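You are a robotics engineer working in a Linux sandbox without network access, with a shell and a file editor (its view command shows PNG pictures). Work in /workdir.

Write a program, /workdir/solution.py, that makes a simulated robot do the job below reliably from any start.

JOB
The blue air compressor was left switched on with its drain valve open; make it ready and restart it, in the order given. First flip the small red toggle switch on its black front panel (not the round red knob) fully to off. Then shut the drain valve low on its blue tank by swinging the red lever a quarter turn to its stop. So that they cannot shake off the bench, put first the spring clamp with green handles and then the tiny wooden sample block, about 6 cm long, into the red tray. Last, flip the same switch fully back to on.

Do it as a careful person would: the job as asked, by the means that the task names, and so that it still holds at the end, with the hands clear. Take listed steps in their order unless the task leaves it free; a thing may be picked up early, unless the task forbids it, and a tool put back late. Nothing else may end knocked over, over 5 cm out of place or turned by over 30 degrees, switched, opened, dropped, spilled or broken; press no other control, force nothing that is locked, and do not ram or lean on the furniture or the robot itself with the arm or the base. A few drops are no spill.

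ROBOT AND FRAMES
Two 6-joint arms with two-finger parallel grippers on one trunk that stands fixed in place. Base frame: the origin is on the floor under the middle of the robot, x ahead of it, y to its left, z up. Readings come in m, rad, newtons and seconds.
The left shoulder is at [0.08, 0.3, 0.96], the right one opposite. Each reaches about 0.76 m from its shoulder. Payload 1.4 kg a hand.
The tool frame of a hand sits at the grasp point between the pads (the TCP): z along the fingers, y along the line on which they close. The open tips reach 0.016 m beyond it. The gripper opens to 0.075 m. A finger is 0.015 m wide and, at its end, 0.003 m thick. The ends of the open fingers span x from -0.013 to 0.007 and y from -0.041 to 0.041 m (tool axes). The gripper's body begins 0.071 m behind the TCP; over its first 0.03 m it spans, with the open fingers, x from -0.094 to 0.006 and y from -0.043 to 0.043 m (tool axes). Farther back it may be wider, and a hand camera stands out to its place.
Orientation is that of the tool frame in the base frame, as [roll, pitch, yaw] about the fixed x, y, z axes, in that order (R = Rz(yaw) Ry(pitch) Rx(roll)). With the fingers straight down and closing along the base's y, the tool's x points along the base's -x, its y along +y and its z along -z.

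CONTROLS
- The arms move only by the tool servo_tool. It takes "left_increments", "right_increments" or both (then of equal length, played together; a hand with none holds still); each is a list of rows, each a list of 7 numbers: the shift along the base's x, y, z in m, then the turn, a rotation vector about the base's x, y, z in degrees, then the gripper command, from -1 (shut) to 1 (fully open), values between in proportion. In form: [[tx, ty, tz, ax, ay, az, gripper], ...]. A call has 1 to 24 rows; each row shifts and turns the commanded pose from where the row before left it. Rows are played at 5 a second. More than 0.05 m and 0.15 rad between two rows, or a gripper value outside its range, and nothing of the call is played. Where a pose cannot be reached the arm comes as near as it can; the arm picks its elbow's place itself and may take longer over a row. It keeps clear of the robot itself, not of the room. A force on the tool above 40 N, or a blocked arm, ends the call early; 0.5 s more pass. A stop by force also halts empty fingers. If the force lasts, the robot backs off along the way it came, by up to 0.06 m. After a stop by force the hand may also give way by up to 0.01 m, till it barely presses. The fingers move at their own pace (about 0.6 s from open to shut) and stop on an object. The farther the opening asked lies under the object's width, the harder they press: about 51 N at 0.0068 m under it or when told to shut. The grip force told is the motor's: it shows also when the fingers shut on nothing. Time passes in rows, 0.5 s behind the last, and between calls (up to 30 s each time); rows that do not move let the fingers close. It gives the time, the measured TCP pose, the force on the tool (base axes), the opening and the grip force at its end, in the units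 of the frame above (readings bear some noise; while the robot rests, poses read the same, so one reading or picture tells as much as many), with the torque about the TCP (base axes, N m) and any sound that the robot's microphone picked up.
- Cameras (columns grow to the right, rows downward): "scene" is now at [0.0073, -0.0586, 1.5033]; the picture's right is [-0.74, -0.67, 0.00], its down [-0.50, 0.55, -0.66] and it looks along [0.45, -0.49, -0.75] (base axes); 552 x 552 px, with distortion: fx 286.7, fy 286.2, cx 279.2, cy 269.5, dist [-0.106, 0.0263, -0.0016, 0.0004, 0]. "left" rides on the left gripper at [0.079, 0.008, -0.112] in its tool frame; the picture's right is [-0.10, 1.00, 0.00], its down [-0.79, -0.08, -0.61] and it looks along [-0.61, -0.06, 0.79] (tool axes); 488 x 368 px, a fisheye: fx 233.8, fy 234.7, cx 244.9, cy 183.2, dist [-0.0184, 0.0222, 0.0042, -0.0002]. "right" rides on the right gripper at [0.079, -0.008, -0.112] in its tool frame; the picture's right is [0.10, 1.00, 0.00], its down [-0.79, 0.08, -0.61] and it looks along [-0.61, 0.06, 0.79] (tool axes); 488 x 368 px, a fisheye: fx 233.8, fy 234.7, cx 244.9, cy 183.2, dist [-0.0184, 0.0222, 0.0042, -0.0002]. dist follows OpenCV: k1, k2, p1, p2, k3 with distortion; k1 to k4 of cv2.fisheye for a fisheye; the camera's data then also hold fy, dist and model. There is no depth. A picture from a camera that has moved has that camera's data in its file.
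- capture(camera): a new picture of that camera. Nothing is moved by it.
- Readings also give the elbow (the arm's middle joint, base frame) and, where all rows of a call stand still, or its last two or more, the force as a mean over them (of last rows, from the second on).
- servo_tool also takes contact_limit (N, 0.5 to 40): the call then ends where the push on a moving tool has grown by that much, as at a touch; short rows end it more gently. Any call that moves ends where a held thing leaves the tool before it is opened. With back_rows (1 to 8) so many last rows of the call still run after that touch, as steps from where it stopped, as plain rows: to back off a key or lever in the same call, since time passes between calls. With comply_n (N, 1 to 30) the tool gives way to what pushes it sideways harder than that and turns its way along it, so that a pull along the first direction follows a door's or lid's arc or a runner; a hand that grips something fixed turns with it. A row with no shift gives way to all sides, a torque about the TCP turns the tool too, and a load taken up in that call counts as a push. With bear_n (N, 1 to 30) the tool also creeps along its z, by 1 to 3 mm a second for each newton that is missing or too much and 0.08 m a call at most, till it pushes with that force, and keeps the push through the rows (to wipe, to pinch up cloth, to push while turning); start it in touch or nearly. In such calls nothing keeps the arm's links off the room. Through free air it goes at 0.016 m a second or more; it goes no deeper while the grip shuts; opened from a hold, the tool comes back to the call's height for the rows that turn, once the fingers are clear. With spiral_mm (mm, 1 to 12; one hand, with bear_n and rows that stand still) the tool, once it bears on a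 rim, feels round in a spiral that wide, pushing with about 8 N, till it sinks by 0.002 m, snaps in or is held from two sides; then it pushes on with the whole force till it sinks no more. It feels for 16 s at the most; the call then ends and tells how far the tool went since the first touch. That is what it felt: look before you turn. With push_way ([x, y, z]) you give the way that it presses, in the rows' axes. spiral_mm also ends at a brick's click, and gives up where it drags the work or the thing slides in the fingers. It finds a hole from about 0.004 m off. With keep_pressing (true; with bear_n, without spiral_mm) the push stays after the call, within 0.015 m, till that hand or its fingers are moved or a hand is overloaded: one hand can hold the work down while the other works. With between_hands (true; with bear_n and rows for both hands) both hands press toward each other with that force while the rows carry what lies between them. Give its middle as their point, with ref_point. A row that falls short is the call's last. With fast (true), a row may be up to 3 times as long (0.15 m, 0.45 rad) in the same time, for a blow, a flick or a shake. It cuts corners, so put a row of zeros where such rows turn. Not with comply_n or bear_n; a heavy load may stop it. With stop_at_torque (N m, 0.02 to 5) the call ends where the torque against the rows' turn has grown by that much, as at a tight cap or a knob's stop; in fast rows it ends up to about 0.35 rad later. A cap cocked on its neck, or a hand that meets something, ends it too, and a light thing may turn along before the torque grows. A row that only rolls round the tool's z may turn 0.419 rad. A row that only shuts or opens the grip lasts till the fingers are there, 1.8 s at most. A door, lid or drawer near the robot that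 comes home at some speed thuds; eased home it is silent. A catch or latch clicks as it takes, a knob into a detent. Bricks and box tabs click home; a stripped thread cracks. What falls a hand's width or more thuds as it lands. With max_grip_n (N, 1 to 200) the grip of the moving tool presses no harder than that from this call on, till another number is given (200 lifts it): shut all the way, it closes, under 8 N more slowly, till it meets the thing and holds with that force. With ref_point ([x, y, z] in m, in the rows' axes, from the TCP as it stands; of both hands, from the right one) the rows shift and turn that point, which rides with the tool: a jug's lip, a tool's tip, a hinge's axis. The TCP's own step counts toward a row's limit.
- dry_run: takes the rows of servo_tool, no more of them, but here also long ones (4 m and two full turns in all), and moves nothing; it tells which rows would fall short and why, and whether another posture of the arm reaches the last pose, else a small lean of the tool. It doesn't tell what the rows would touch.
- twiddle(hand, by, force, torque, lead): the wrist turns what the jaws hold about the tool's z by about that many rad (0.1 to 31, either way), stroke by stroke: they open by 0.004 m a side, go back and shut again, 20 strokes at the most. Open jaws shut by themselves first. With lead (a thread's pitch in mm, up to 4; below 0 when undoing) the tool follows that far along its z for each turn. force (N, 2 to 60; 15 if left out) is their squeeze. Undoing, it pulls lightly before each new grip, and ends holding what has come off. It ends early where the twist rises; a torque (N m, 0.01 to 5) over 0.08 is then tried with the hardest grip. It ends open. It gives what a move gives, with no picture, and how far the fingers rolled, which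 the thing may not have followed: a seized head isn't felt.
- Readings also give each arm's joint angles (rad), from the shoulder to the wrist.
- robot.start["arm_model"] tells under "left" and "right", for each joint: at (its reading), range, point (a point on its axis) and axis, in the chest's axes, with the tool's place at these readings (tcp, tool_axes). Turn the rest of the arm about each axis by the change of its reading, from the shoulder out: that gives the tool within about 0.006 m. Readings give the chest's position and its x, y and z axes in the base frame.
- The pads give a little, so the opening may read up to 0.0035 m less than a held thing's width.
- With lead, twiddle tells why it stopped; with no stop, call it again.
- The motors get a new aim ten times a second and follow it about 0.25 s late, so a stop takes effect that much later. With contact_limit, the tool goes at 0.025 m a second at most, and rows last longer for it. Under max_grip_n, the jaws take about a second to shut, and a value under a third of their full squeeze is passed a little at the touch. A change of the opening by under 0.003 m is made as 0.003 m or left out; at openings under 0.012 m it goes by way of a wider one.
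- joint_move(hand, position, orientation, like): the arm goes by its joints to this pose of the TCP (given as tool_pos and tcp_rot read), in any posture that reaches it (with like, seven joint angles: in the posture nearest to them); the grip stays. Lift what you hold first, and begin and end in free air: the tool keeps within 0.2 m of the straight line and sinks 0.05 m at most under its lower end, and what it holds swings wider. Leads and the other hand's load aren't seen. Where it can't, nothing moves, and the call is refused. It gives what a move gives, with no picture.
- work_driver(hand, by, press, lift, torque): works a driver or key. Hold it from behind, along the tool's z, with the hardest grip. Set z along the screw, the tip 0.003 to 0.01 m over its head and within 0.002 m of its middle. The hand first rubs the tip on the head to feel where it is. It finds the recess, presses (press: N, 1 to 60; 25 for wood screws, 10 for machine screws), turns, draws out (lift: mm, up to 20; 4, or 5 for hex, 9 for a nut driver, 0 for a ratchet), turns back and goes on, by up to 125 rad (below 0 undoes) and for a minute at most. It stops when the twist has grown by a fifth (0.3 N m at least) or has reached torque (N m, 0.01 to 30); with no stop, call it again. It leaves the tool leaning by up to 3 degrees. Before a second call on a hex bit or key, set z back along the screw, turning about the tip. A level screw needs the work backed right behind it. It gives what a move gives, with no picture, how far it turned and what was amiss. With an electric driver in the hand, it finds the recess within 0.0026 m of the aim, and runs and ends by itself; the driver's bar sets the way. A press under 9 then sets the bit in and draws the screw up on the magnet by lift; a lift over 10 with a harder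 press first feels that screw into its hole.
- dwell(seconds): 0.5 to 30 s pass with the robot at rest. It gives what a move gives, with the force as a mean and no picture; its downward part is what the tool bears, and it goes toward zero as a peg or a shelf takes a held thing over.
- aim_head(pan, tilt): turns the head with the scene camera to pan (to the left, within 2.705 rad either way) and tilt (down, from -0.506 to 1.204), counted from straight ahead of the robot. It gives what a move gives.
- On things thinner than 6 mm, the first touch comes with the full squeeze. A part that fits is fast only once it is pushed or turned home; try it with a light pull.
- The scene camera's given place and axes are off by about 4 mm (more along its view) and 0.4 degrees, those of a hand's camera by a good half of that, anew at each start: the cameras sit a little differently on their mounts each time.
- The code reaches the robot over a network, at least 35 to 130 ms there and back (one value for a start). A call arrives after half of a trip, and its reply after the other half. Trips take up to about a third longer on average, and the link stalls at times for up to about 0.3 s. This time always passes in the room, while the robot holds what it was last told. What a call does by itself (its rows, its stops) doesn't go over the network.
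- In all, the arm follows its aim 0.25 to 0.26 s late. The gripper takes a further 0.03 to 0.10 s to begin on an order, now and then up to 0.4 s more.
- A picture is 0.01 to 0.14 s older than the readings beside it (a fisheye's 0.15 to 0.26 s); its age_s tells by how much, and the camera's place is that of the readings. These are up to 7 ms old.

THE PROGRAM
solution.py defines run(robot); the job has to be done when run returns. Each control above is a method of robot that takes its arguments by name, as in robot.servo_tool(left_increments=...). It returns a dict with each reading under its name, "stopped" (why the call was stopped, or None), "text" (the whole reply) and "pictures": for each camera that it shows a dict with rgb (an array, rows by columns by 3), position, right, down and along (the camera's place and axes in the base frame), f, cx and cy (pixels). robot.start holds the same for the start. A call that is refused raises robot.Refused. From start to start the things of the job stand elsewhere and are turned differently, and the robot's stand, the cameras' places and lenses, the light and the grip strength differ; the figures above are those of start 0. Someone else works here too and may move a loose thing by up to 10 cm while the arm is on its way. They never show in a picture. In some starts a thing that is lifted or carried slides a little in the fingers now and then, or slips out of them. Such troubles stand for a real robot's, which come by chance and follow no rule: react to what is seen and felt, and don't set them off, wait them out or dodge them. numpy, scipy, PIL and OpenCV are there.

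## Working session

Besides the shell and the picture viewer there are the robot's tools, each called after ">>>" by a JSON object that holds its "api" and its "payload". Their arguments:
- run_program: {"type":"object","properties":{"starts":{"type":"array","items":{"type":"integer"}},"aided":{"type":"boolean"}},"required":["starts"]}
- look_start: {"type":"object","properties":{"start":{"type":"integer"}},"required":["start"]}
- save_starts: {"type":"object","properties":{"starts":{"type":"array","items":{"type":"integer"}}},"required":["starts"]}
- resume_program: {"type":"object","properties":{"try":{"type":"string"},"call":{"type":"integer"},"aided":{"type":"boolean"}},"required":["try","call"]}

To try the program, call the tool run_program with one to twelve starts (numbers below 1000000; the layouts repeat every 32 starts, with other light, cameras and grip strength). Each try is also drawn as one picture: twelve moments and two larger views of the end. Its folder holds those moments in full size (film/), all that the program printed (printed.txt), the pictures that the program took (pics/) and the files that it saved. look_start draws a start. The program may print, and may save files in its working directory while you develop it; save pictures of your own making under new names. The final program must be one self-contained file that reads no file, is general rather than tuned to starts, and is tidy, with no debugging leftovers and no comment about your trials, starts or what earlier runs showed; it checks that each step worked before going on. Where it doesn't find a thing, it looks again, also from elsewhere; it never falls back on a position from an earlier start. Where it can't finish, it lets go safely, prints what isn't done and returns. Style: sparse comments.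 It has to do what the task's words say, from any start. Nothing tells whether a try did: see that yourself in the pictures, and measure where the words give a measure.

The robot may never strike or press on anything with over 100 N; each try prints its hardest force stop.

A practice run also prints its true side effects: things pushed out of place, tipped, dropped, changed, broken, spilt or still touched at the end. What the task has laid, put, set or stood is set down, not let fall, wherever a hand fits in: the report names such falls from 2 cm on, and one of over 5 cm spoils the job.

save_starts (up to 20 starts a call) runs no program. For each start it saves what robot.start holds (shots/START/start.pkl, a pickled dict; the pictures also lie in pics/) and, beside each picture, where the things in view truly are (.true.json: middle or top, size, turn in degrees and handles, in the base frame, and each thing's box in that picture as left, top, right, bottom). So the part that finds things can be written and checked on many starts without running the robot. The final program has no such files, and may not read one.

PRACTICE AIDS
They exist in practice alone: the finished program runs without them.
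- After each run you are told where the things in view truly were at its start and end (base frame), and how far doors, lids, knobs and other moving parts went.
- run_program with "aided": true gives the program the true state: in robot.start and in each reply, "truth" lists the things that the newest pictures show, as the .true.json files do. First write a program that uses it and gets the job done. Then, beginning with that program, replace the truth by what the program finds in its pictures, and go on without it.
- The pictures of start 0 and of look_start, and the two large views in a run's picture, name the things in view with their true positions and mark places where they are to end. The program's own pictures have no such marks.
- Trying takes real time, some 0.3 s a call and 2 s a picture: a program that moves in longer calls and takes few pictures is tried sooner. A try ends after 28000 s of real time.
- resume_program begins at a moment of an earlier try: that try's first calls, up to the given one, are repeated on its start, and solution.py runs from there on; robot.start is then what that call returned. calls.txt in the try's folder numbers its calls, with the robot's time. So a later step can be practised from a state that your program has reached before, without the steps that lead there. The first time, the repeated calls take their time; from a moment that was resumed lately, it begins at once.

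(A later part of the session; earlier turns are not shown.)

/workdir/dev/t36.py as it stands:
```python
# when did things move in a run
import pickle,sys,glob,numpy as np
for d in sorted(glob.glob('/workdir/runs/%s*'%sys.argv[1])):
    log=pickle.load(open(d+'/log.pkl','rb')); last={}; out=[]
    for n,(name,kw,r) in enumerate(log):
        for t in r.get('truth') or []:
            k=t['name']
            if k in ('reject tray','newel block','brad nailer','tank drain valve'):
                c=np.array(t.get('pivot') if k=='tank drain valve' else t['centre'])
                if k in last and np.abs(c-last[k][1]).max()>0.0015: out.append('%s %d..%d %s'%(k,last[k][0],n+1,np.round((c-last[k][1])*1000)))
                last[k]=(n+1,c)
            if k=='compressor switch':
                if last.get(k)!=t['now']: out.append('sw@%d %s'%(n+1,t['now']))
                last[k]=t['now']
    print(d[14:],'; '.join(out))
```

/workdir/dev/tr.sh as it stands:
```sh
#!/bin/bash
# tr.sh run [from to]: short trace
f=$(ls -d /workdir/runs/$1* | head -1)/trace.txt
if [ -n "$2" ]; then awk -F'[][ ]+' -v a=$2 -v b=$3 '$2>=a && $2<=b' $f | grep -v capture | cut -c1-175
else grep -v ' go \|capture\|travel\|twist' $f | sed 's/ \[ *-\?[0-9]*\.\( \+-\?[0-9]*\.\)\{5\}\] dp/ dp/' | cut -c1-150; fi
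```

>>> {"api": "run_program", "payload": {"starts": [37,38,41,45,55,56,59,48], "aided": true}}

```text
start 37: the program ran to its end; ended at 414 s after 214 calls; force stops 0; side effects: none; picture: runs/024_start37/film.png
truly, at the start (base frame, m): compressor switch middle [0.731, 0.13, 1.064], turned to 24.0 degrees (shut -24.0, open 24.0); tank drain valve middle [0.737, 0.16, 0.951], turned to 90.0 degrees (shut 0.0, open 90.0); spring clamp middle [0.371, 0.266, 0.89], turned -64.0 degrees; reject tray middle [0.558, 0.005, 0.91], turned 90.0 degrees; oak sample middle [0.576, 0.171, 0.889], turned 133.0 degrees; spring clamp handle middle [0.339, 0.241, 0.89], turned to -0.0 degrees (shut 0.0, open 38.0); nailer trigger middle [0.494, -0.265, 0.906], slid to -0.0 (shut 0.0, open 0.006); brad nailer middle [0.537, -0.245, 0.906], turned 90.0 degrees; nailer safety nose middle [0.44, -0.142, 0.906], slid to -0.0 (shut 0.0, open 0.006); newel block middle [0.53, 0.45, 0.924], turned -10.0 degrees; nailer magazine middle [0.56, -0.151, 0.904], slid to 0.0 (shut 0.0, open 0.11); niche back middle [0.43, -0.6, 0.886], turned -93.0 degrees; hinges drawer middle [0.564, 0.543, 0.761], slid to 0.0 (shut 0.0, open 0.328); nailer magazine catch middle [0.625, -0.136, 0.906], turned to -0.0 degrees (shut 0.0, open 14.0); pulls drawer middle [0.564, -0.073, 0.761], slid to 0.0 (shut 0.0, open 0.328)
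truly, at the end (base frame, m): compressor switch middle [0.731, 0.13, 1.064], turned to 24.0 degrees (shut -24.0, open 24.0); tank drain valve middle [0.738, 0.14, 0.931], turned to -0.0 degrees (shut 0.0, open 90.0); spring clamp middle [0.592, 0.023, 0.894], turned -61.0 degrees; reject tray middle [0.558, 0.004, 0.91], turned 90.0 degrees; oak sample middle [0.523, -0.056, 0.893], turned -165.0 degrees; vise jaw middle [0.32, 0.75, 0.955], slid to 0.0493 (shut 0.0, open 0.1); vise screw middle [0.251, 0.718, 0.888], turned to 3547.5 degrees (shut 0.0, open 7200.0); brad nailer middle [0.537, -0.245, 0.906], turned 90.0 degrees; nailer trigger middle [0.494, -0.265, 0.906], slid to -0.0 (shut 0.0, open 0.006); niche back middle [0.43, -0.6, 0.886], turned -93.0 degrees; staple gun lever middle [0.631, -0.654, 1.004], turned to -0.0 degrees (shut 0.0, open 24.0); newel block middle [0.53, 0.45, 0.924], turned -10.0 degrees; nailer safety nose middle [0.44, -0.142, 0.906], slid to -0.0 (shut 0.0, open 0.006); nailer magazine middle [0.56, -0.151, 0.904], slid to 0.0 (shut 0.0, open 0.11); staple gun middle [0.63, -0.658, 0.927], turned -100.0 degrees
truly, parts that move: compressor switch turns from -24 (shut) to 24 (open) degrees: 24 at the start, -24 to 24 on the way, 24 at the end; tank drain valve turns from 0 (shut) to 90 (open) degrees: 90 at the start, -0 to 90 on the way, -0 at the end; spring clamp handle turns from 0 (shut) to 38 (open) degrees: -0 at the start, -0 to -0 on the way, -0 at the end; nailer trigger slides from 0 (shut) to 6 (open) mm: -0 at the start, -0 to -0 on the way, -0 at the end; nailer safety nose slides from 0 (shut) to 6 (open) mm: -0 at the start, -0 to -0 on the way, -0 at the end; nailer magazine slides from 0 (shut) to 110 (open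) mm: 0 at the start, 0 to 0 on the way, 0 at the end; hinges drawer slides from 0 (shut) to 328 (open) mm: 0 at the start, 0 to 0 on the way, 0 at the end; nailer magazine catch turns from 0 (shut) to 14 (open) degrees: -0 at the start, -0 to -0 on the way, -0 at the end
Done: switch off
Done: drain valve shut
Done: clamp into the tray
Trying again: the block did not get down
Done: block into the tray
Done: switch on

start 38: the program ran to its end; ended at 496 s after 226 calls; force stops 0; side effects: none; picture: runs/024_start38/film.png
truly, at the start (base frame, m): compressor switch middle [0.681, 0.08, 1.064], turned to 24.0 degrees (shut -24.0, open 24.0); tank drain valve middle [0.687, 0.11, 0.951], turned to 90.0 degrees (shut 0.0, open 90.0); spring clamp middle [0.528, 0.253, 0.89], turned -39.0 degrees; reject tray middle [0.508, -0.045, 0.91], turned 90.0 degrees; oak sample middle [0.38, -0.048, 0.889], turned 57.0 degrees; newel block middle [0.48, 0.4, 0.924], turned -10.0 degrees; spring clamp handle middle [0.51, 0.217, 0.89], turned to -0.0 degrees (shut 0.0, open 38.0); niche back middle [0.38, -0.65, 0.886], turned -93.0 degrees; nailer trigger middle [0.444, -0.315, 0.906], slid to -0.0 (shut 0.0, open 0.006); brad nailer middle [0.487, -0.295, 0.906], turned 90.0 degrees; nailer safety nose middle [0.39, -0.192, 0.906], slid to -0.0 (shut 0.0, open 0.006); safety valve ring middle [0.675, 0.27, 1.058], slid to -0.0 (shut 0.0, open 0.008); hinges drawer middle [0.514, 0.493, 0.761], slid to 0.0 (shut 0.0, open 0.328); nailer magazine middle [0.51, -0.201, 0.904], slid to 0.0 (shut 0.0, open 0.11); air regulator knob middle [0.685, 0.17, 1.058], turned to 45.0 degrees (shut -90.0, open 90.0); vise screw middle [0.201, 0.668, 0.888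], turned to 3547.5 degrees (shut 0.0, open 7200.0)
truly, at the end (base frame, m): compressor switch middle [0.681, 0.08, 1.064], turned to 24.0 degrees (shut -24.0, open 24.0); tank drain valve middle [0.688, 0.09, 0.931], turned to -0.0 degrees (shut 0.0, open 90.0); spring clamp middle [0.546, -0.027, 0.894], turned -76.0 degrees; reject tray middle [0.508, -0.045, 0.91], turned 90.0 degrees; oak sample middle [0.467, -0.091, 0.893], turned -90.0 degrees; vise jaw middle [0.27, 0.7, 0.955], slid to 0.0493 (shut 0.0, open 0.1); brad nailer middle [0.487, -0.295, 0.906], turned 90.0 degrees; nailer trigger middle [0.444, -0.315, 0.906], slid to -0.0 (shut 0.0, open 0.006); vise screw middle [0.201, 0.668, 0.888], turned to 3547.5 degrees (shut 0.0, open 7200.0); newel block middle [0.48, 0.4, 0.924], turned -10.0 degrees; nailer safety nose middle [0.39, -0.192, 0.906], slid to -0.0 (shut 0.0, open 0.006); nailer magazine middle [0.51, -0.201, 0.904], slid to 0.0 (shut 0.0, open 0.11); staple gun lever middle [0.581, -0.704, 1.004], turned to -0.0 degrees (shut 0.0, open 24.0); nailer magazine catch middle [0.575, -0.186, 0.906], turned to -0.0 degrees (shut 0.0, open 14.0); staple gun middle [0.58, -0.708, 0.927], turned -100.0 degrees
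truly, parts that move: compressor switch turns from -24 (shut) to 24 (open) degrees: 24 at the start, -24 to 24 on the way, 24 at the end; tank drain valve turns from 0 (shut) to 90 (open) degrees: 90 at the start, -0 to 90 on the way, -0 at the end; spring clamp handle turns from 0 (shut) to 38 (open) degrees: -0 at the start, -0 to -0 on the way, -0 at the end; nailer trigger slides from 0 (shut) to 6 (open) mm: -0 at the start, -0 to -0 on the way, -0 at the end; nailer safety nose slides from 0 (shut) to 6 (open) mm: -0 at the start, -0 to -0 on the way, -0 at the end; safety valve ring slides from 0 (shut) to 8 (open) mm: -0 at the start, -0 to -0 on the way, -0 at the end; hinges drawer slides from 0 (shut) to 328 (open) mm: 0 at the start, 0 to 0 on the way, 0 at the end; nailer magazine slides from 0 (shut) to 110 (open) mm: 0 at the start, 0 to 0 on the way, 0 at the end
Done: switch off
Done: drain valve shut
Done: clamp into the tray
Done: block into the tray
Done: switch on

start 41: the program ran to its end; ended at 341 s after 184 calls; force stops 0; side effects: none; picture: runs/024_start41/film.png
truly, at the start (base frame, m): compressor switch middle [0.731, -0.07, 1.064], turned to 24.0 degrees (shut -24.0, open 24.0); tank drain valve middle [0.737, -0.04, 0.951], turned to 90.0 degrees (shut 0.0, open 90.0); spring clamp middle [0.495, 0.056, 0.89], turned -124.0 degrees; reject tray middle [0.558, -0.195, 0.91], turned 90.0 degrees; oak sample middle [0.361, -0.164, 0.889], turned -140.0 degrees; vise screw middle [0.251, 0.518, 0.888], turned to 3547.5 degrees (shut 0.0, open 7200.0); newel block middle [0.53, 0.25, 0.924], turned -10.0 degrees; brad nailer middle [0.537, -0.445, 0.906], turned 90.0 degrees; nailer magazine middle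 [0.56, -0.351, 0.904], slid to 0.0 (shut 0.0, open 0.11); vise jaw middle [0.32, 0.55, 0.955], slid to 0.0493 (shut 0.0, open 0.1); spring clamp handle middle [0.458, 0.071, 0.89], turned to -0.0 degrees (shut 0.0, open 38.0); pulls drawer middle [0.564, -0.273, 0.761], slid to 0.0 (shut 0.0, open 0.328); hinges drawer middle [0.564, 0.343, 0.761], slid to 0.0 (shut 0.0, open 0.328)
truly, at the end (base frame, m): compressor switch middle [0.731, -0.07, 1.064], turned to 24.0 degrees (shut -24.0, open 24.0); tank drain valve middle [0.738, -0.06, 0.931], turned to -0.0 degrees (shut 0.0, open 90.0); spring clamp middle [0.598, -0.18, 0.894], turned -92.0 degrees; reject tray middle [0.558, -0.195, 0.91], turned 90.0 degrees; oak sample middle [0.516, -0.231, 0.893], turned 90.0 degrees; vise jaw middle [0.32, 0.55, 0.955], slid to 0.0493 (shut 0.0, open 0.1); nailer trigger middle [0.494, -0.465, 0.906], slid to -0.0 (shut 0.0, open 0.006); brad nailer middle [0.537, -0.445, 0.906], turned 90.0 degrees; vise screw middle [0.251, 0.518, 0.888], turned to 3547.5 degrees (shut 0.0, open 7200.0); nailer safety nose middle [0.44, -0.342, 0.906], slid to -0.0 (shut 0.0, open 0.006); nailer magazine middle [0.56, -0.351, 0.904], slid to 0.0 (shut 0.0, open 0.11); newel block middle [0.53, 0.25, 0.924], turned -10.0 degrees; niche back middle [0.43, -0.8, 0.886], turned -93.0 degrees; nailer magazine catch middle [0.625, -0.336, 0.906], turned to -0.0 degrees (shut 0.0, open 14.0)
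truly, parts that move: compressor switch turns from -24 (shut) to 24 (open) degrees: 24 at the start, -24 to 24 on the way, 24 at the end; tank drain valve turns from 0 (shut) to 90 (open) degrees: 90 at the start, -0 to 90 on the way, -0 at the end; vise screw turns from 0 (shut) to 7200 (open) degrees: 3547.5 at the start, 3547.5 to 3547.5 on the way, 3547.5 at the end; nailer magazine slides from 0 (shut) to 110 (open) mm: 0 at the start, 0 to 0 on the way, 0 at the end; vise jaw slides from 0 (shut) to 100 (open) mm: 49.3 at the start, 49.3 to 49.3 on the way, 49.3 at the end; spring clamp handle turns from 0 (shut) to 38 (open) degrees: -0 at the start, -0 to -0 on the way, -0 at the end; pulls drawer slides from 0 (shut) to 328 (open) mm: 0 at the start, 0 to 0 on the way, 0 at the end; hinges drawer slides from 0 (shut) to 328 (open) mm: 0 at the start, 0 to 0 on the way, 0 at the end
Done: switch off
Done: drain valve shut
Done: clamp into the tray
Done: block into the tray
Done: switch on

start 45: the program crashed; ended at 1371 s after 421 calls; force stops 0; side effects: none; picture: runs/024_start45/film.png
truly, at the start (base frame, m): compressor switch middle [0.731, -0.07, 1.064], turned to 24.0 degrees (shut -24.0, open 24.0); tank drain valve middle [0.737, -0.04, 0.951], turned to 90.0 degrees (shut 0.0, open 90.0); spring clamp middle [0.39, 0.114, 0.89], turned 62.0 degrees; reject tray middle [0.558, -0.195, 0.91], turned 90.0 degrees; oak sample middle [0.434, -0.184, 0.889], turned 71.0 degrees; vise screw middle [0.251, 0.518, 0.888], turned to 3547.5 degrees (shut 0.0, open 7200.0); spring clamp handle middle [0.429, 0.102, 0.89], turned to -0.0 degrees (shut 0.0, open 38.0); newel block middle [0.53, 0.25, 0.924], turned -10.0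 degrees; brad nailer middle [0.537, -0.445, 0.906], turned 90.0 degrees; nailer magazine middle [0.56, -0.351, 0.904], slid to 0.0 (shut 0.0, open 0.11); vise jaw middle [0.32, 0.55, 0.955], slid to 0.0493 (shut 0.0, open 0.1); pulls drawer middle [0.564, -0.273, 0.761], slid to 0.0 (shut 0.0, open 0.328); hinges drawer middle [0.564, 0.343, 0.761], slid to 0.0 (shut 0.0, open 0.328)
truly, at the end (base frame, m): compressor switch middle [0.731, -0.07, 1.052], turned to -24.0 degrees (shut -24.0, open 24.0); tank drain valve middle [0.738, -0.06, 0.931], turned to -0.0 degrees (shut 0.0, open 90.0); spring clamp middle [0.528, -0.211, 0.894], turned 62.0 degrees; reject tray middle [0.542, -0.205, 0.91], turned 77.0 degrees; oak sample middle [0.444, -0.183, 0.889], turned 77.0 degrees; spring clamp handle middle [0.567, -0.222, 0.894], turned to -0.0 degrees (shut 0.0, open 38.0); nailer magazine catch middle [0.629, -0.345, 0.906], turned to -0.0 degrees (shut 0.0, open 14.0); nailer magazine middle [0.563, -0.357, 0.905], slid to 0.001 (shut 0.0, open 0.11); vise jaw middle [0.32, 0.55, 0.955], slid to 0.0493 (shut 0.0, open 0.1); air regulator knob middle [0.735, 0.02, 1.058], turned to 45.0 degrees (shut -90.0, open 90.0); nailer safety nose middle [0.444, -0.344, 0.906], slid to -0.0 (shut 0.0, open 0.006); pulls drawer middle [0.564, -0.273, 0.761], slid to 0.0 (shut 0.0, open 0.328); vise screw middle [0.251, 0.518, 0.888], turned to 3547.5 degrees (shut 0.0, open 7200.0); air compressor middle [0.827, 0.02, 1.057], turned -90.0 degrees; safety valve ring middle [0.725, 0.12, 1.058], slid to -0.0 (shut 0.0, open 0.008); nailer trigger middle [0.493, -0.469, 0.906], slid to -0.0 (shut 0.0, open 0.006)
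truly, parts that move: compressor switch turns from -24 (shut) to 24 (open) degrees: 24 at the start, -24 to 24 on the way, -24 at the end; tank drain valve turns from 0 (shut) to 90 (open) degrees: 90 at the start, -0 to 90 on the way, -0 at the end; vise screw turns from 0 (shut) to 7200 (open) degrees: 3547.5 at the start, 3547.5 to 3547.5 on the way, 3547.5 at the end; spring clamp handle turns from 0 (shut) to 38 (open) degrees: -0 at the start, -0 to -0 on the way, -0 at the end; nailer magazine slides from 0 (shut) to 110 (open) mm: 0 at the start, 0 to 1 on the way, 1 at the end; vise jaw slides from 0 (shut) to 100 (open) mm: 49.3 at the start, 49.3 to 49.3 on the way, 49.3 at the end; pulls drawer slides from 0 (shut) to 328 (open) mm: 0 at the start, 0 to 0 on the way, 0 at the end; hinges drawer slides from 0 (shut) to 328 (open) mm: 0 at the start, 0 to 0 on the way, 0 at the end
Done: switch off
Done: drain valve shut
Done: clamp into the tray
Trying again: the block is out of reach
Trying again: the block is out of reach
Trying again: the tray is not where it was
Trouble: the block did not get into the tray
Trying again: the block is out of reach
dev call limit

start 55: the program ran to its end; ended at 362 s after 201 calls; force stops 0; side effects: none; picture: runs/024_start55/film.png
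truly, at the start (base frame, m): compressor switch middle [0.731, -0.07, 1.064], turned to 24.0 degrees (shut -24.0, open 24.0); tank drain valve middle [0.737, -0.04, 0.951], turned to 90.0 degrees (shut 0.0, open 90.0); spring clamp middle [0.539, 0.054, 0.89], turned -118.0 degrees; reject tray middle [0.558, -0.195, 0.91], turned 90.0 degrees; oak sample middle [0.387, 0.019, 0.889], turned -122.0 degrees; vise screw middle [0.251, 0.518, 0.888], turned to 3547.5 degrees (shut 0.0, open 7200.0); newel block middle [0.53, 0.25, 0.924], turned -10.0 degrees; brad nailer middle [0.537, -0.445, 0.906], turned 90.0 degrees; vise jaw middle [0.32, 0.55, 0.955], slid to 0.0493 (shut 0.0, open 0.1); nailer magazine middle [0.56, -0.351, 0.904], slid to 0.0 (shut 0.0, open 0.11); pulls drawer middle [0.564, -0.273, 0.761], slid to 0.0 (shut 0.0, open 0.328); hinges drawer middle [0.564, 0.343, 0.761], slid to 0.0 (shut 0.0, open 0.328); spring clamp handle middle [0.5, 0.064, 0.89], turned to -0.0 degrees (shut 0.0, open 38.0)
truly, at the end (base frame, m): compressor switch middle [0.731, -0.07, 1.064], turned to 24.0 degrees (shut -24.0, open 24.0); tank drain valve middle [0.737, -0.059, 0.931], turned to -0.0 degrees (shut 0.0, open 90.0); spring clamp middle [0.604, -0.187, 0.894], turned -90.0 degrees; reject tray middle [0.557, -0.195, 0.91], turned 90.0 degrees; oak sample middle [0.516, -0.24, 0.893], turned -90.0 degrees; vise jaw middle [0.32, 0.55, 0.955], slid to 0.0493 (shut 0.0, open 0.1); vise screw middle [0.251, 0.518, 0.888], turned to 3547.5 degrees (shut 0.0, open 7200.0); nailer trigger middle [0.494, -0.465, 0.906], slid to -0.0 (shut 0.0, open 0.006); brad nailer middle [0.537, -0.445, 0.906], turned 90.0 degrees; nailer safety nose middle [0.44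, -0.342, 0.906], slid to -0.0 (shut 0.0, open 0.006); newel block middle [0.53, 0.25, 0.924], turned -10.0 degrees; nailer magazine middle [0.56, -0.351, 0.904], slid to 0.0 (shut 0.0, open 0.11); niche back middle [0.43, -0.8, 0.886], turned -93.0 degrees; nailer magazine catch middle [0.625, -0.336, 0.906], turned to -0.0 degrees (shut 0.0, open 14.0)
truly, parts that move: compressor switch turns from -24 (shut) to 24 (open) degrees: 24 at the start, -24 to 24 on the way, 24 at the end; tank drain valve turns from 0 (shut) to 90 (open) degrees: 90 at the start, -0 to 90 on the way, -0 at the end; vise screw turns from 0 (shut) to 7200 (open) degrees: 3547.5 at the start, 3547.5 to 3547.5 on the way, 3547.5 at the end; vise jaw slides from 0 (shut) to 100 (open) mm: 49.3 at the start, 49.3 to 49.3 on the way, 49.3 at the end; nailer magazine slides from 0 (shut) to 110 (open) mm: 0 at the start, 0 to 0 on the way, 0 at the end; pulls drawer slides from 0 (shut) to 328 (open) mm: 0 at the start, 0 to 0 on the way, 0 at the end; hinges drawer slides from 0 (shut) to 328 (open) mm: 0 at the start, 0 to 0 on the way, 0 at the end; spring clamp handle turns from 0 (shut) to 38 (open) degrees: -0 at the start, -0 to -0 on the way, -0 at the end
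Done: switch off
Done: drain valve shut
Done: clamp into the tray
Done: block into the tray
Done: switch on

start 56: the program ran to its end; ended at 502 s after 280 calls; force stops 0; side effects: none; picture: runs/024_start56/film.png
truly, at the start (base frame, m): compressor switch middle [0.731, -0.07, 1.064], turned to 24.0 degrees (shut -24.0, open 24.0); tank drain valve middle [0.737, -0.04, 0.951], turned to 90.0 degrees (shut 0.0, open 90.0); spring clamp middle [0.447, 0.057, 0.89], turned 43.0 degrees; reject tray middle [0.558, -0.195, 0.91], turned 90.0 degrees; oak sample middle [0.418, -0.096, 0.889], turned 26.0 degrees; vise screw middle [0.251, 0.518, 0.888], turned to 3547.5 degrees (shut 0.0, open 7200.0); newel block middle [0.53, 0.25, 0.924], turned -10.0 degrees; vise jaw middle [0.32, 0.55, 0.955], slid to 0.0493 (shut 0.0, open 0.1); brad nailer middle [0.537, -0.445, 0.906], turned 90.0 degrees; nailer magazine middle [0.56, -0.351, 0.904], slid to 0.0 (shut 0.0, open 0.11); pulls drawer middle [0.564, -0.273, 0.761], slid to 0.0 (shut 0.0, open 0.328); hinges drawer middle [0.564, 0.343, 0.761], slid to 0.0 (shut 0.0, open 0.328); spring clamp handle middle [0.48, 0.034, 0.89], turned to -0.0 degrees (shut 0.0, open 38.0)
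truly, at the end (base frame, m): compressor switch middle [0.731, -0.07, 1.064], turned to 24.0 degrees (shut -24.0, open 24.0); tank drain valve middle [0.737, -0.059, 0.931], turned to -0.0 degrees (shut 0.0, open 90.0); spring clamp middle [0.558, -0.206, 0.894], turned 76.0 degrees; reject tray middle [0.555, -0.201, 0.91], turned 90.0 degrees; oak sample middle [0.527, -0.138, 0.893], turned 76.0 degrees; vise jaw middle [0.32, 0.55, 0.955], slid to 0.0493 (shut 0.0, open 0.1); vise screw middle [0.251, 0.518, 0.888], turned to 3547.5 degrees (shut 0.0, open 7200.0); nailer trigger middle [0.494, -0.465, 0.906], slid to -0.0 (shut 0.0, open 0.006); brad nailer middle [0.537, -0.445, 0.906], turned 90.0 degrees; nailer safety nose middle [0.44, -0.342, 0.906], slid to -0.0 (shut 0.0, open 0.006); nailer magazine middle [0.56, -0.351, 0.904], slid to 0.0 (shut 0.0, open 0.11); newel block middle [0.53, 0.25, 0.924], turned -10.0 degrees; niche back middle [0.43, -0.8, 0.886], turned -93.0 degrees; nailer magazine catch middle [0.625, -0.336, 0.906], turned to -0.0 degrees (shut 0.0, open 14.0); mixing cup middle [0.42, 0.86, 0.93], turned -90.0 degrees
truly, parts that move: compressor switch turns from -24 (shut) to 24 (open) degrees: 24 at the start, -24 to 24 on the way, 24 at the end; tank drain valve turns from 0 (shut) to 90 (open) degrees: 90 at the start, -0 to 90 on the way, -0 at the end; vise screw turns from 0 (shut) to 7200 (open) degrees: 3547.5 at the start, 3547.5 to 3547.5 on the way, 3547.5 at the end; vise jaw slides from 0 (shut) to 100 (open) mm: 49.3 at the start, 49.3 to 49.3 on the way, 49.3 at the end; nailer magazine slides from 0 (shut) to 110 (open) mm: 0 at the start, 0 to 0 on the way, 0 at the end; pulls drawer slides from 0 (shut) to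 328 (open) mm: 0 at the start, 0 to 0 on the way, 0 at the end; hinges drawer slides from 0 (shut) to 328 (open) mm: 0 at the start, 0 to 0 on the way, 0 at the end; spring clamp handle turns from 0 (shut) to 38 (open) degrees: -0 at the start, -0 to -0 on the way, -0 at the end
Done: switch off
Done: drain valve shut
Done: clamp into the tray
Done: block into the tray
Done: switch on

start 59: the program ran to its end; ended at 371 s after 208 calls; force stops 0; side effects: none; picture: runs/024_start59/film.png
truly, at the start (base frame, m): compressor switch middle [0.731, -0.07, 1.064], turned to 24.0 degrees (shut -24.0, open 24.0); tank drain valve middle [0.737, -0.04, 0.951], turned to 90.0 degrees (shut 0.0, open 90.0); spring clamp middle [0.547, 0.1, 0.89], turned 41.0 degrees; reject tray middle [0.558, -0.195, 0.91], turned 90.0 degrees; oak sample middle [0.419, -0.149, 0.889], turned 173.0 degrees; vise screw middle [0.251, 0.518, 0.888], turned to 3547.5 degrees (shut 0.0, open 7200.0); newel block middle [0.53, 0.25, 0.924], turned -10.0 degrees; brad nailer middle [0.537, -0.445, 0.906], turned 90.0 degrees; vise jaw middle [0.32, 0.55, 0.955], slid to 0.0493 (shut 0.0, open 0.1); nailer magazine middle [0.56, -0.351, 0.904], slid to 0.0 (shut 0.0, open 0.11); pulls drawer middle [0.564, -0.273, 0.761], slid to 0.0 (shut 0.0, open 0.328); hinges drawer middle [0.564, 0.343, 0.761], slid to 0.0 (shut 0.0, open 0.328); spring clamp handle middle [0.58, 0.076, 0.89], turned to -0.0 degrees (shut 0.0, open 38.0)
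truly, at the end (base frame, m): compressor switch middle [0.731, -0.07, 1.064], turned to 24.0 degrees (shut -24.0, open 24.0); tank drain valve middle [0.738, -0.06, 0.931], turned to -0.0 degrees (shut 0.0, open 90.0); spring clamp middle [0.559, -0.196, 0.894], turned -121.0 degrees; reject tray middle [0.558, -0.195, 0.91], turned 90.0 degrees; oak sample middle [0.586, -0.252, 0.893], turned -180.0 degrees; vise jaw middle [0.32, 0.55, 0.955], slid to 0.0493 (shut 0.0, open 0.1); vise screw middle [0.251, 0.518, 0.888], turned to 3547.5 degrees (shut 0.0, open 7200.0); nailer trigger middle [0.494, -0.465, 0.906], slid to -0.0 (shut 0.0, open 0.006); brad nailer middle [0.537, -0.445, 0.906], turned 90.0 degrees; nailer safety nose middle [0.44, -0.342, 0.906], slid to -0.0 (shut 0.0, open 0.006); nailer magazine middle [0.56, -0.351, 0.904], slid to 0.0 (shut 0.0, open 0.11); newel block middle [0.53, 0.25, 0.924], turned -10.0 degrees; niche back middle [0.43, -0.8, 0.886], turned -93.0 degrees; nailer magazine catch middle [0.625, -0.336, 0.906], turned to -0.0 degrees (shut 0.0, open 14.0); mixing cup middle [0.42, 0.86, 0.93], turned -90.0 degrees
truly, parts that move: compressor switch turns from -24 (shut) to 24 (open) degrees: 24 at the start, -24 to 24 on the way, 24 at the end; tank drain valve turns from 0 (shut) to 90 (open) degrees: 90 at the start, -0 to 90 on the way, -0 at the end; vise screw turns from 0 (shut) to 7200 (open) degrees: 3547.5 at the start, 3547.5 to 3547.5 on the way, 3547.5 at the end; vise jaw slides from 0 (shut) to 100 (open) mm: 49.3 at the start, 49.3 to 49.3 on the way, 49.3 at the end; nailer magazine slides from 0 (shut) to 110 (open) mm: 0 at the start, 0 to 0 on the way, 0 at the end; pulls drawer slides from 0 (shut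) to 328 (open) mm: 0 at the start, 0 to 0 on the way, 0 at the end; hinges drawer slides from 0 (shut) to 328 (open) mm: 0 at the start, 0 to 0 on the way, 0 at the end; spring clamp handle turns from 0 (shut) to 38 (open) degrees: -0 at the start, -0 to -0 on the way, -0 at the end
Done: switch off
Done: drain valve shut
Done: clamp into the tray
Done: block into the tray
Done: switch on

start 48: the program ran to its end; ended at 330 s after 198 calls; force stops 0; side effects: none; picture: runs/024_start48/film.png
truly, at the start (base frame, m): compressor switch middle [0.681, -0.12, 1.064], turned to 24.0 degrees (shut -24.0, open 24.0); tank drain valve middle [0.687, -0.09, 0.951], turned to 90.0 degrees (shut 0.0, open 90.0); spring clamp middle [0.463, -0.01, 0.89], turned 18.0 degrees; reject tray middle [0.463, -0.272, 0.91], turned 0.0 degrees; oak sample middle [0.301, -0.164, 0.889], turned 65.0 degrees; vise jaw middle [0.27, 0.5, 0.955], slid to 0.0493 (shut 0.0, open 0.1); vise screw middle [0.201, 0.468, 0.888], turned to 3547.5 degrees (shut 0.0, open 7200.0); nailer magazine middle [0.51, -0.401, 0.904], slid to 0.0 (shut 0.0, open 0.11); nailer magazine catch middle [0.575, -0.386, 0.906], turned to -0.0 degrees (shut 0.0, open 14.0); nailer safety nose middle [0.39, -0.392, 0.906], slid to -0.0 (shut 0.0, open 0.006); nailer trigger middle [0.444, -0.515, 0.906], slid to -0.0 (shut 0.0, open 0.006); brad nailer middle [0.487, -0.495, 0.906], turned 90.0 degrees; pulls drawer middle [0.514, -0.323, 0.761], slid to 0.0 (shut 0.0, open 0.328); spring clamp handle middle [0.484, -0.045, 0.89], turned to -0.0 degrees (shut 0.0, open 38.0); air regulator knob middle [0.685, -0.03, 1.058], turned to 45.0 degrees (shut -90.0, open 90.0); newel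 block middle [0.48, 0.2, 0.924], turned -10.0 degrees
truly, at the end (base frame, m): compressor switch middle [0.681, -0.12, 1.064], turned to 24.0 degrees (shut -24.0, open 24.0); tank drain valve middle [0.688, -0.11, 0.931], turned to -0.0 degrees (shut 0.0, open 90.0); spring clamp middle [0.451, -0.236, 0.894], turned -1.0 degrees; reject tray middle [0.463, -0.272, 0.91], turned 0.0 degrees; oak sample middle [0.494, -0.318, 0.893], turned 0.0 degrees; vise jaw middle [0.27, 0.5, 0.955], slid to 0.0493 (shut 0.0, open 0.1); nailer trigger middle [0.444, -0.515, 0.906], slid to -0.0 (shut 0.0, open 0.006); brad nailer middle [0.487, -0.495, 0.906], turned 90.0 degrees; nailer safety nose middle [0.39, -0.392, 0.906], slid to -0.0 (shut 0.0, open 0.006); vise screw middle [0.201, 0.468, 0.888], turned to 3547.5 degrees (shut 0.0, open 7200.0); nailer magazine middle [0.51, -0.401, 0.904], slid to 0.0 (shut 0.0, open 0.11); newel block middle [0.48, 0.2, 0.924], turned -10.0 degrees; nailer magazine catch middle [0.575, -0.386, 0.906], turned to -0.0 degrees (shut 0.0, open 14.0); spring clamp handle middle [0.46, -0.276, 0.894], turned to -0.0 degrees (shut 0.0, open 38.0); niche back middle [0.38, -0.85, 0.886], turned -93.0 degrees
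truly, parts that move: compressor switch turns from -24 (shut) to 24 (open) degrees: 24 at the start, -24 to 24 on the way, 24 at the end; tank drain valve turns from 0 (shut) to 90 (open) degrees: 90 at the start, -0 to 90 on the way, -0 at the end; vise jaw slides from 0 (shut) to 100 (open) mm: 49.3 at the start, 49.3 to 49.3 on the way, 49.3 at the end; vise screw turns from 0 (shut) to 7200 (open) degrees: 3547.5 at the start, 3547.5 to 3547.5 on the way, 3547.5 at the end; nailer magazine slides from 0 (shut) to 110 (open) mm: 0 at the start, 0 to 0 on the way, 0 at the end; nailer magazine catch turns from 0 (shut) to 14 (open) degrees: -0 at the start, -0 to -0 on the way, -0 at the end; nailer safety nose slides from 0 (shut) to 6 (open) mm: -0 at the start, -0 to -0 on the way, -0 at the end; nailer trigger slides from 0 (shut) to 6 (open) mm: -0 at the start, -0 to -0 on the way, -0 at the end
Done: switch off
Done: drain valve shut
Done: clamp into the tray
Done: block into the tray
Done: switch on
```

```bash
cd /workdir; dev/tr.sh 024_start45 | sed -n 1,140p; python dev/t36.py 024
```

```text
[ 10  20.4] spot tray [0.99 0.   0.   0.  ] off 1 4 -0
[ 10  20.4] spot timber [0.82 0.82 0.   0.  ] off 1 7 1
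[ 10  20.4] spot clamp [0.9 0.  0.  0. ] off -2 2 0
[ 10  20.4] spot block [1. 1. 1. 1.] off 1 2 -1
[ 10  20.4] stroke switch right from 24: cost 1.45 ypr [  0.   2. -90.] sw 0 lead 22 turn 11 open 0.037 gaps [ 4. 29. 89.]
[ 14  42.9] panel right dp [ 3.  3. -7.] angles [27.3 87.9] true 23.9 90.0 [1.  1.  1.  1.  0.  0.5 0.6] [1. 1.]
[ 17  45.6] panel right dp [ 2.  6. -6.] angles [29.1 87.9] true 23.9 90.0 [1.  1.  0.9 1.  0.  0.7 0.6] [1. 1.]
[ 21  50.8] pinched 0.0069 force [-5.6 -3.   1. ]
[ 25  54.7]    ! servo_tool {'heard': 'click'} None
[ 27  57.1] pressed [ 1. 34. 25. 80.  6. 12.] [-2.2 -1.2  3.1]
[ 32  61.9] panel right dp [ 3.  3. -6.] angles [-24.7  87.8] true -24.0 90.0 [1.  1.  1.  1.  0.  0.6 0.6] [0.7 1. ]
[ 32  61.9] stroke valve left from 88: cost 4.38 ypr [ -10.    8. -106.] sw 0 lead 73 turn 40 open 0.071 gaps [ 5. 13. 14.]
[ 38  78.2] panel left dp [0. 3. 7.] angles [-27.   89.5] true -24.0 90.0 [0.9 1.  1.  0.9 1.  0.9 0.5] [1. 1.]
[ 41  81.0] panel left dp [0. 1. 7.] angles [-28.6  89.5] true -24.0 90.0 [1.  1.  0.9 0.7 0.9 0.9 0.5] [1. 1.]
[ 45  86.5] pinched 0.0528 force [-5.6  2.   2.4]
[ 51  93.8]    ! servo_tool {'stopped in row 5 (left hand)': 'the arm was blocked; the commanded pose is now the measured one'} stopped in row 5 (left
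[ 51  93.8] STOPPED stopped in row 5 (left hand): the arm was blocked; the commanded pose is now the measured one
[ 58 101.2] panel left dp [-0.  0.  7.] angles [-25.1  61.1] true -24.0 62.3 [0.9 1.  0.9 0.9 0.9 0.6 0.6] [1. 1.]
[ 58 101.2] stroke valve left from 61: cost 3.98 ypr [ -10.    8. -100.] sw 0 lead 53 turn 11 open 0.071 gaps [ 5. 19. 20.]
[ 61 105.0] panel left dp [2. 2. 9.] angles [-27.1  61. ] true -24.0 62.3 [1.  1.  0.9 0.9 0.9 0.9 0.6] [1. 1.]
[ 66 109.7] panel left dp [1. 0. 6.] angles [-26.9  61.1] true -24.0 62.3 [1.  1.  1.  0.5 0.8 0.8 0.6] [1. 1.]
[ 70 116.0] pinched 0.0173 force [-4.2  0.8  0. ]
[ 78 123.8] panel left dp [ 0. -0.  8.] angles [-25.8   9.3] true -24.0 10.5 [1.  1.  1.  0.9 0.9 0.9 0.6] [1.  0.9]
[ 78 123.8] stroke valve right from 9: cost 2.66 ypr [ -5.  12. -94.] sw 0 lead 6 turn 23 open 0.065 gaps [ 5.  6. 21.]
[ 84 140.8] panel right dp [ 3. -1. -5.] angles [-26.3  10.3] true -24.0 10.5 [1.  1.  1.  0.8 0.8 0.7 0.7] [1. 1.]
[ 91 147.4] panel right dp [ 3. -3. -6.] angles [-25.6  10.5] true -24.0 10.5 [1.  1.  1.  0.9 0.7 0.5 0.6] [1. 1.]
[ 99 157.2] pinched 0.0145 force [0.6 0.4 0.3]
[108 166.1] panel right dp [ 2. -2. -6.] angles [-25.4   0.4] true -24.0 -0.0 [1.  1.  1.  0.8 0.8 0.7 0.7] [1. 1.]
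[113 176.3] spot tray [0.98 0.   0.   0.  ] off 0 5 0
[113 176.3] spot block [1. 1. 1. 1.] off -0 2 -0
[113 176.3] spot clamp [0.9 0.  0.  0. ] off -2 2 0
[113 176.3] carry clamp right cost 4.20 pick 1.54 lay 2.66 (best 2.51) lean -24 tilt 11 width 0.041  
[116 200.2] look clamp right 1.04 []  marks 5 dp [-0. -5. -4.] change [ 1. -1.  0.] off -1 1 0
[119 204.3] look clamp right 0.95 []  marks 0 dp [  4.   1. -11.] change [-1. -4.  0.] off -2 -3 1
[127 214.5] gripped clamp 0.0413 [ 1.  1. -0.] [3.1 3.7 3. ]
[128 216.4] lifted clamp 0.0413
[128 216.4] berth [ 0.032 -0.028  3.403] 2.66
[131 226.2] look tray right 1.15 []  marks 0 dp [ 0.  1. -4.] change [ 1. -2.  1.] off 1 2 1
[131 226.2] berth [ 0.032 -0.027  3.403] 2.67
[138 239.6] down 0.0409 [1. 1. 6.] [-4.  -0.8  3.1]
[143 245.8] look clamp right 0.70 []  marks 6 dp [ 0.  4. -4.] change [ 7. -0. -0.] off 3 7 2
[147 261.4] spot tray [0.98 0.   0.   0.  ] off 0 5 0
[147 261.4] spot clamp [0. 0. 0. 0.] 
[147 261.4] spot block [1. 1. 1. 1.] off -0 2 0
[147 261.4] lookout right 0.78 [ 0.66  0.33  1.18  1.24  0.59 -0.99]
[150 298.0] look block right 1.15 []  marks 6 dp [ 1.  2. -2.] change [1. 2. 0.] off 1 4 0
[150 298.0] lookout right 0.66 [ 0.66  0.34  1.17  1.24  0.59 -0.99]
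[153 305.7] look block right 1.15 []  marks 6 dp [ 1.  3. -1.] change [ 0. -1.  0.] off 1 3 0
[153 305.7] carry block right cost 3.83 pick 3.37 lay 0.46 (best 0.01) lean 0 tilt 0 width 0.029  
[156 314.2] look block right 1.15 []  marks 6 dp [-0.  3. -0.] change [ 0. -0. -0.] off 1 3 0
[159 318.2] look block right 1.15 []  marks 6 dp [-1.  3.  0.] change [-1. -1. -1.] off 0 2 -0
[167 331.7] gripped block 0.0319 [1. 3. 1.] [-1.6  0.1  3. ]
[168 333.6] lifted block 0.0319
[168 333.6] berth [-0.025 -0.069  0.   ] 0.46
[171 337.2] look tray NOT SEEN 0.22
[174 340.4] spot tray [0. 0. 0. 0.] 
[177 348.1] BLOCKED
[185 360.0] spot tray [0.89 0.   0.   0.  ] off 1 3 -0
[185 360.0] spot clamp [0. 0. 0. 0.] 
[185 360.0] spot block [0.86 0.85 0.79 0.68] off -15 7 0
[185 360.0] carry block right cost 1.47 pick 1.47 lay 0.00 (best 0.00) lean 0 tilt 0 width 0.018  
[188 395.9] look block right 0.79 []  marks 6 dp [-1.  0. -1.] change [ 6. -8.  1.] off -9 -1 1
[191 402.1] look block NOT SEEN 0.62
[194 408.0] look block NOT SEEN 0.54
[194 408.0] lookout right 0.71 [ 0.65  0.34  1.17  1.24  0.59 -0.99]
[197 413.9] look block right 0.83 []  marks 6 dp [ 1.  0. -1.] change [1. 4. 1.] off -7 3 2
[197 413.9] carry block right cost 1.61 pick 1.61 lay 0.00 (best 0.00) lean 0 tilt 0 width 0.018  
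[200 425.2] look block right 0.73 []  marks 6 dp [ 0.  2. -1.] change [102. -93. -88.] off 95 -90 -86
[200 425.2] carry block right cost 0.63 pick 0.63 lay 0.00 (best 0.00) lean -8 tilt 0 width 0.029  
[203 436.0] look block right 0.68 []  marks 6 dp [ 1.  5. -4.] change [-22. -13. -65.] off 73 -102 29
[203 436.0] carry block right cost 0.54 pick 0.54 lay 0.00 (best 0.00) lean 0 tilt 0 width 0.018  
[206 449.2] look block right 0.62 []  marks 6 dp [ 1.  3. -3.] change [-22. -83.  72.] off 51 -185 -79
[206 449.2] carry block right cost 1.21 pick 1.21 lay 0.00 (best 0.00) lean -24 tilt 0 width 0.018  
[210 464.3] look block NOT SEEN 0.48
[210 464.3] lookout right 0.70 [ 0.19  0.29  1.26  1.02  0.42 -1.35]
[213 473.8] look block right 0.73 []  marks 6 dp [ 3.  3. -3.] change [ 2. -0.  1.] off 54 -186 -78
[213 473.8] carry block right cost 1.26 pick 1.26 lay 0.00 (best 0.00) lean -24 tilt 0 width 0.018  
[216 489.1] look block right 0.70 []  marks 6 dp [ 1.  5. -4.] change [-1. -1. -1.] off 53 -186 -79
[220 495.6] look block right 0.69 []  marks 6 dp [ 1.  7. -6.] change [-0.  1.  0.] off 53 -186 -79
[222 500.7] gripped block 0.0457 [ 6.  1. 16.] [-8.6  1.5  6.9]
[228 508.7] spot tray [0.88 0.   0.   0.  ] off 1 3 -0
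[228 508.7] spot clamp [0. 0. 0. 0.] 
[228 508.7] spot block [0.86 0.86 0.82 0.68] off -15 7 1
[228 508.7] carry block right cost 1.22 pick 1.16 lay 0.06 (best 0.00) lean -16 tilt 0 width 0.059  
[231 543.8] look block NOT SEEN 0.15
[231 543.8] lookout right 0.69 [ 0.68  0.32  1.19  1.24  0.59 -0.99]
[234 552.3] look block right 0.87 []  marks 6 dp [ 1.  1. -2.] change [ 8. -3. -0.] off -7 4 1
[234 552.3] carry block right cost 1.52 pick 1.52 lay 0.00 (best 0.00) lean 0 tilt 0 width 0.018  
[237 560.9] look block NOT SEEN 0.22
[237 560.9] lookout right 0.71 [ 0.66  0.35  1.16  1.24  0.59 -0.99]
[240 566.9] look block right 0.83 []  marks 6 dp [ 1.  0. -2.] change [ 1. -0.  0.] off -6 4 1
[240 566.9] carry block right cost 1.73 pick 1.73 lay 0.00 (best 0.00) lean 0 tilt 0 width 0.018  
[243 578.9] look block NOT SEEN 0.50
[243 578.9] lookout right 0.71 [ 0.66  0.35  1.15  1.24  0.59 -1.  ]
[246 585.0] look block right 0.65 []  marks 6 dp [ 1.  0. -2.] change [ 63. -88.  24.] off 57 -84 25
[246 585.0] carry block right cost 0.17 pick 0.17 lay 0.00 (best 0.00) lean 8 tilt 0 width 0.018  
[249 597.8] look block NOT SEEN 0.26
[249 597.8] lookout right 0.64 [ 0.42  0.35  1.2   1.19  0.59 -1.  ]
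[252 604.2] look block right 0.79 []  marks 6 dp [ 1. -3.  2.] change [ -41. -106.  -12.] off 16 -190 12
[252 604.2] carry block right cost 4.16 pick 3.68 lay 0.48 (best 0.00) lean -32 tilt 0 width 0.018  
[256 622.7] look block NOT SEEN 0.45
[256 622.7] lookout right 0.90 [ 0.14  0.48  0.84  1.54  0.21 -1.28]
[260 633.5] look block NOT SEEN 0.55
[268 650.5] spot tray [0.88 0.   0.   0.  ] off 1 3 -0
[268 650.5] spot clamp [0.65 0.   0.   0.  ] off -16 19 5
[268 650.5] spot block [0.9  0.9  0.52 0.52] off -15 7 -1
[271 682.8] spot tray [0.88 0.   0.   0.  ] off 1 3 -0
[271 682.8] spot clamp [0. 0. 0. 0.] 
[271 682.8] spot block [0.89 0.89 0.53 0.52] off -15 7 -1
[271 682.8] carry clamp right cost 2.36 pick 1.35 lay 1.01 (best 0.84) lean -16 tilt 0 width 0.041  
[274 717.9] look clamp right 0.80 []  marks 6 dp [-1.  2. -3.] change [ 16. -16.  -4.] off 0 3 1
[277 729.4] look clamp right 0.81 []  marks 6 dp [-2.  3.  4.] change [ 1. -2.  0.] off 1 1 1
[282 741.8] look clamp right 0.79 []  marks 6 dp [ 0.  3. -2.] change [-1.  3. -1.] off 0 4 0
[290 759.7] gripped clamp 0.0413 [1. 0. 4.] [ 3.  -0.9 -0.2]
[291 761.7] lifted clamp 0.0413
[291 761.7] berth [ 0.007 -0.002  6.021] 2.11
[295 773.1] look tray right 1.14 []  marks 0 dp [ 1.  5. -3.] change [-1. -1. -0.] off 2 2 -0
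[295 773.1] berth [ 0.007 -0.002  6.021] 2.15
[305 790.6] down 0.0413 [ 1.  1. -2.] [5.  0.4 1.8]
[310 796.5] look clamp right 0.88 []  marks 6 dp [-3.  5.  2.] change [ 3.  2. -0.] off 1 7 -0
[310 796.5] carry block right cost 2.40 pick 1.32 lay 1.08 (best 0.06) lean -32 tilt 0 width 0.059  
[313 810.9] look block right 0.68 []  marks 6 dp [-1.  1. -4.] change [-6.  2.  1.] off -20 9 1
[317 819.4] look block right 0.64 []  marks 6 dp [ 0.  1. -3.] change [ -10. -110.   62.] off -30 -102 63
[317 819.4] carry block right cost 2.39 pick 2.39 lay 0.00 (best 0.00) lean -32 tilt 0 width 0.018  
[320 833.1] look block right 0.71 []  marks 6 dp [ 1.  2. -5.] change [ 87. -87.  37.] off 57 -189 -79
[320 833.1] carry block right cost 2.87 pick 2.36 lay 0.51 (best 0.06) lean -24 tilt 0 width 0.018  
[323 842.6] look block right 0.73 []  marks 6 dp [ 1.  5. -4.] change [-3.  2.  0.] off 54 -187 -79
[327 849.0] look block right 0.66 []  marks 6 dp [ 2.  6. -6.] change [-1.  1.  0.] off 53 -186 -79
[329 854.2] gripped block 0.0451 [ 5.  2. 17.] [-3.8  0.6  6.5]
[335 862.3] spot tray [0.84 0.   0.   0.  ] off 1 3 -0
[335 862.3] spot clamp [0. 0. 0. 0.] 
[335 862.3] spot block [0.86 0.85 0.83 0.58] off -15 7 0
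[335 862.3] carry block right cost 1.58 pick 1.52 lay 0.06 (best 0.06) lean -16 tilt 0 width 0.059  
[338 897.2] look block NOT SEEN 0.15
[338 897.2] lookout right 0.69 [ 0.68  0.32  1.19  1.24  0.59 -0.99]
[341 905.8] look block NOT SEEN 0.15
[345 917.9] spot tray [0.85 0.   0.   0.  ] off 1 3 -0
[345 917.9] spot clamp [0. 0. 0. 0.] 
[345 917.9] spot block [0.56 0.55 0.5  0.49] off 166 -175 78
[345 917.9] carry block right cost 2.59 pick 2.59 lay 0.00 (best 0.00) lean -32 tilt 0 width 0.018  
024_start37 sw@1 24.0; sw@4 23.9; sw@23 3.0; sw@24 -2.5; sw@25 -8.5; sw@26 -14.1; sw@28 -24.0; sw@201 -2.5; sw@202 2.7; sw@203 8.7; sw@204 14.3; sw@205 14.2; sw@206 24.0
024_start38 sw@1 24.0; sw@3 23.9; sw@19 2.8; sw@20 -3.2; sw@21 -8.7; sw@22 -14.2; sw@24 -24.0; sw@213 -3.3; sw@214 2.1; sw@215 8.3; sw@216 14.0; sw@218 24.0
024_start41 sw@1 24.0; sw@3 23.9; sw@21 -1.0; sw@22 -6.5; sw@23 -12.0; sw@25 -24.0; sw@171 0.4; sw@172 6.1; sw@173 11.7; sw@174 11.9; sw@175 24.0
024_start45 sw@1 24.0; sw@3 23.9; sw@21 2.3; sw@22 -3.1; sw@23 -9.1; sw@25 -24.0; reject tray 53..54 [-11.   6.   0.]; reject tray 166..167 [-14. -20.   0.]; brad nailer 166..167 [ 0. -4.  0.]; reject tray 167..168 [-13.  -6. 104.]; reject tray 168..169 [ 96. -36.   4.]; reject tray 174..175 [-88.  36.   4.]; reject tray 175..176 [ 13.   6. -99.]; brad nailer 175..176 [ 1.  2. -1.]; reject tray 176..177 [-1.  0. -2.]; reject tray 178..179 [  2.   3. -11.]; brad nailer 178..179 [-1. -3.  1.]; brad nailer 221..222 [ 1.  3. -1.]; brad nailer 223..224 [-1. -3.  1.]; brad nailer 328..329 [ 1.  3. -1.]; brad nailer 330..331 [-1. -3.  1.]
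024_start48 sw@1 24.0; sw@3 23.9; sw@24 2.7; sw@25 -2.6; sw@26 -8.7; sw@27 -14.3; sw@29 -24.0; sw@83 -23.6; sw@100 -23.7; sw@185 -2.7; sw@186 3.4; sw@187 8.8; sw@188 14.5; sw@190 24.0
024_start55 sw@1 24.0; sw@4 23.9; sw@21 -0.7; sw@22 -5.9; sw@23 -12.4; sw@24 -12.5; sw@25 -24.0; sw@188 0.9; sw@189 5.9; sw@190 11.5; sw@191 11.6; sw@192 24.0; sw@193 23.4; sw@194 24.0
024_start56 sw@1 24.0; sw@3 23.9; sw@21 2.6; sw@22 -3.3; sw@23 -8.8; sw@24 -14.5; sw@25 -14.4; sw@26 -24.0; reject tray 47..48 [-3. -6.  0.]; sw@267 -1.6; sw@268 3.4; sw@269 8.8; sw@270 7.2; sw@271 9.0; sw@272 15.7; sw@273 24.0
024_start59 sw@1 24.0; sw@3 23.9; sw@22 -1.1; sw@23 -6.7; sw@24 -12.5; sw@25 -12.6; sw@26 -24.0; sw@195 -0.8; sw@196 4.9; sw@197 10.0; sw@199 24.0; sw@200 22.9; sw@201 24.0
```

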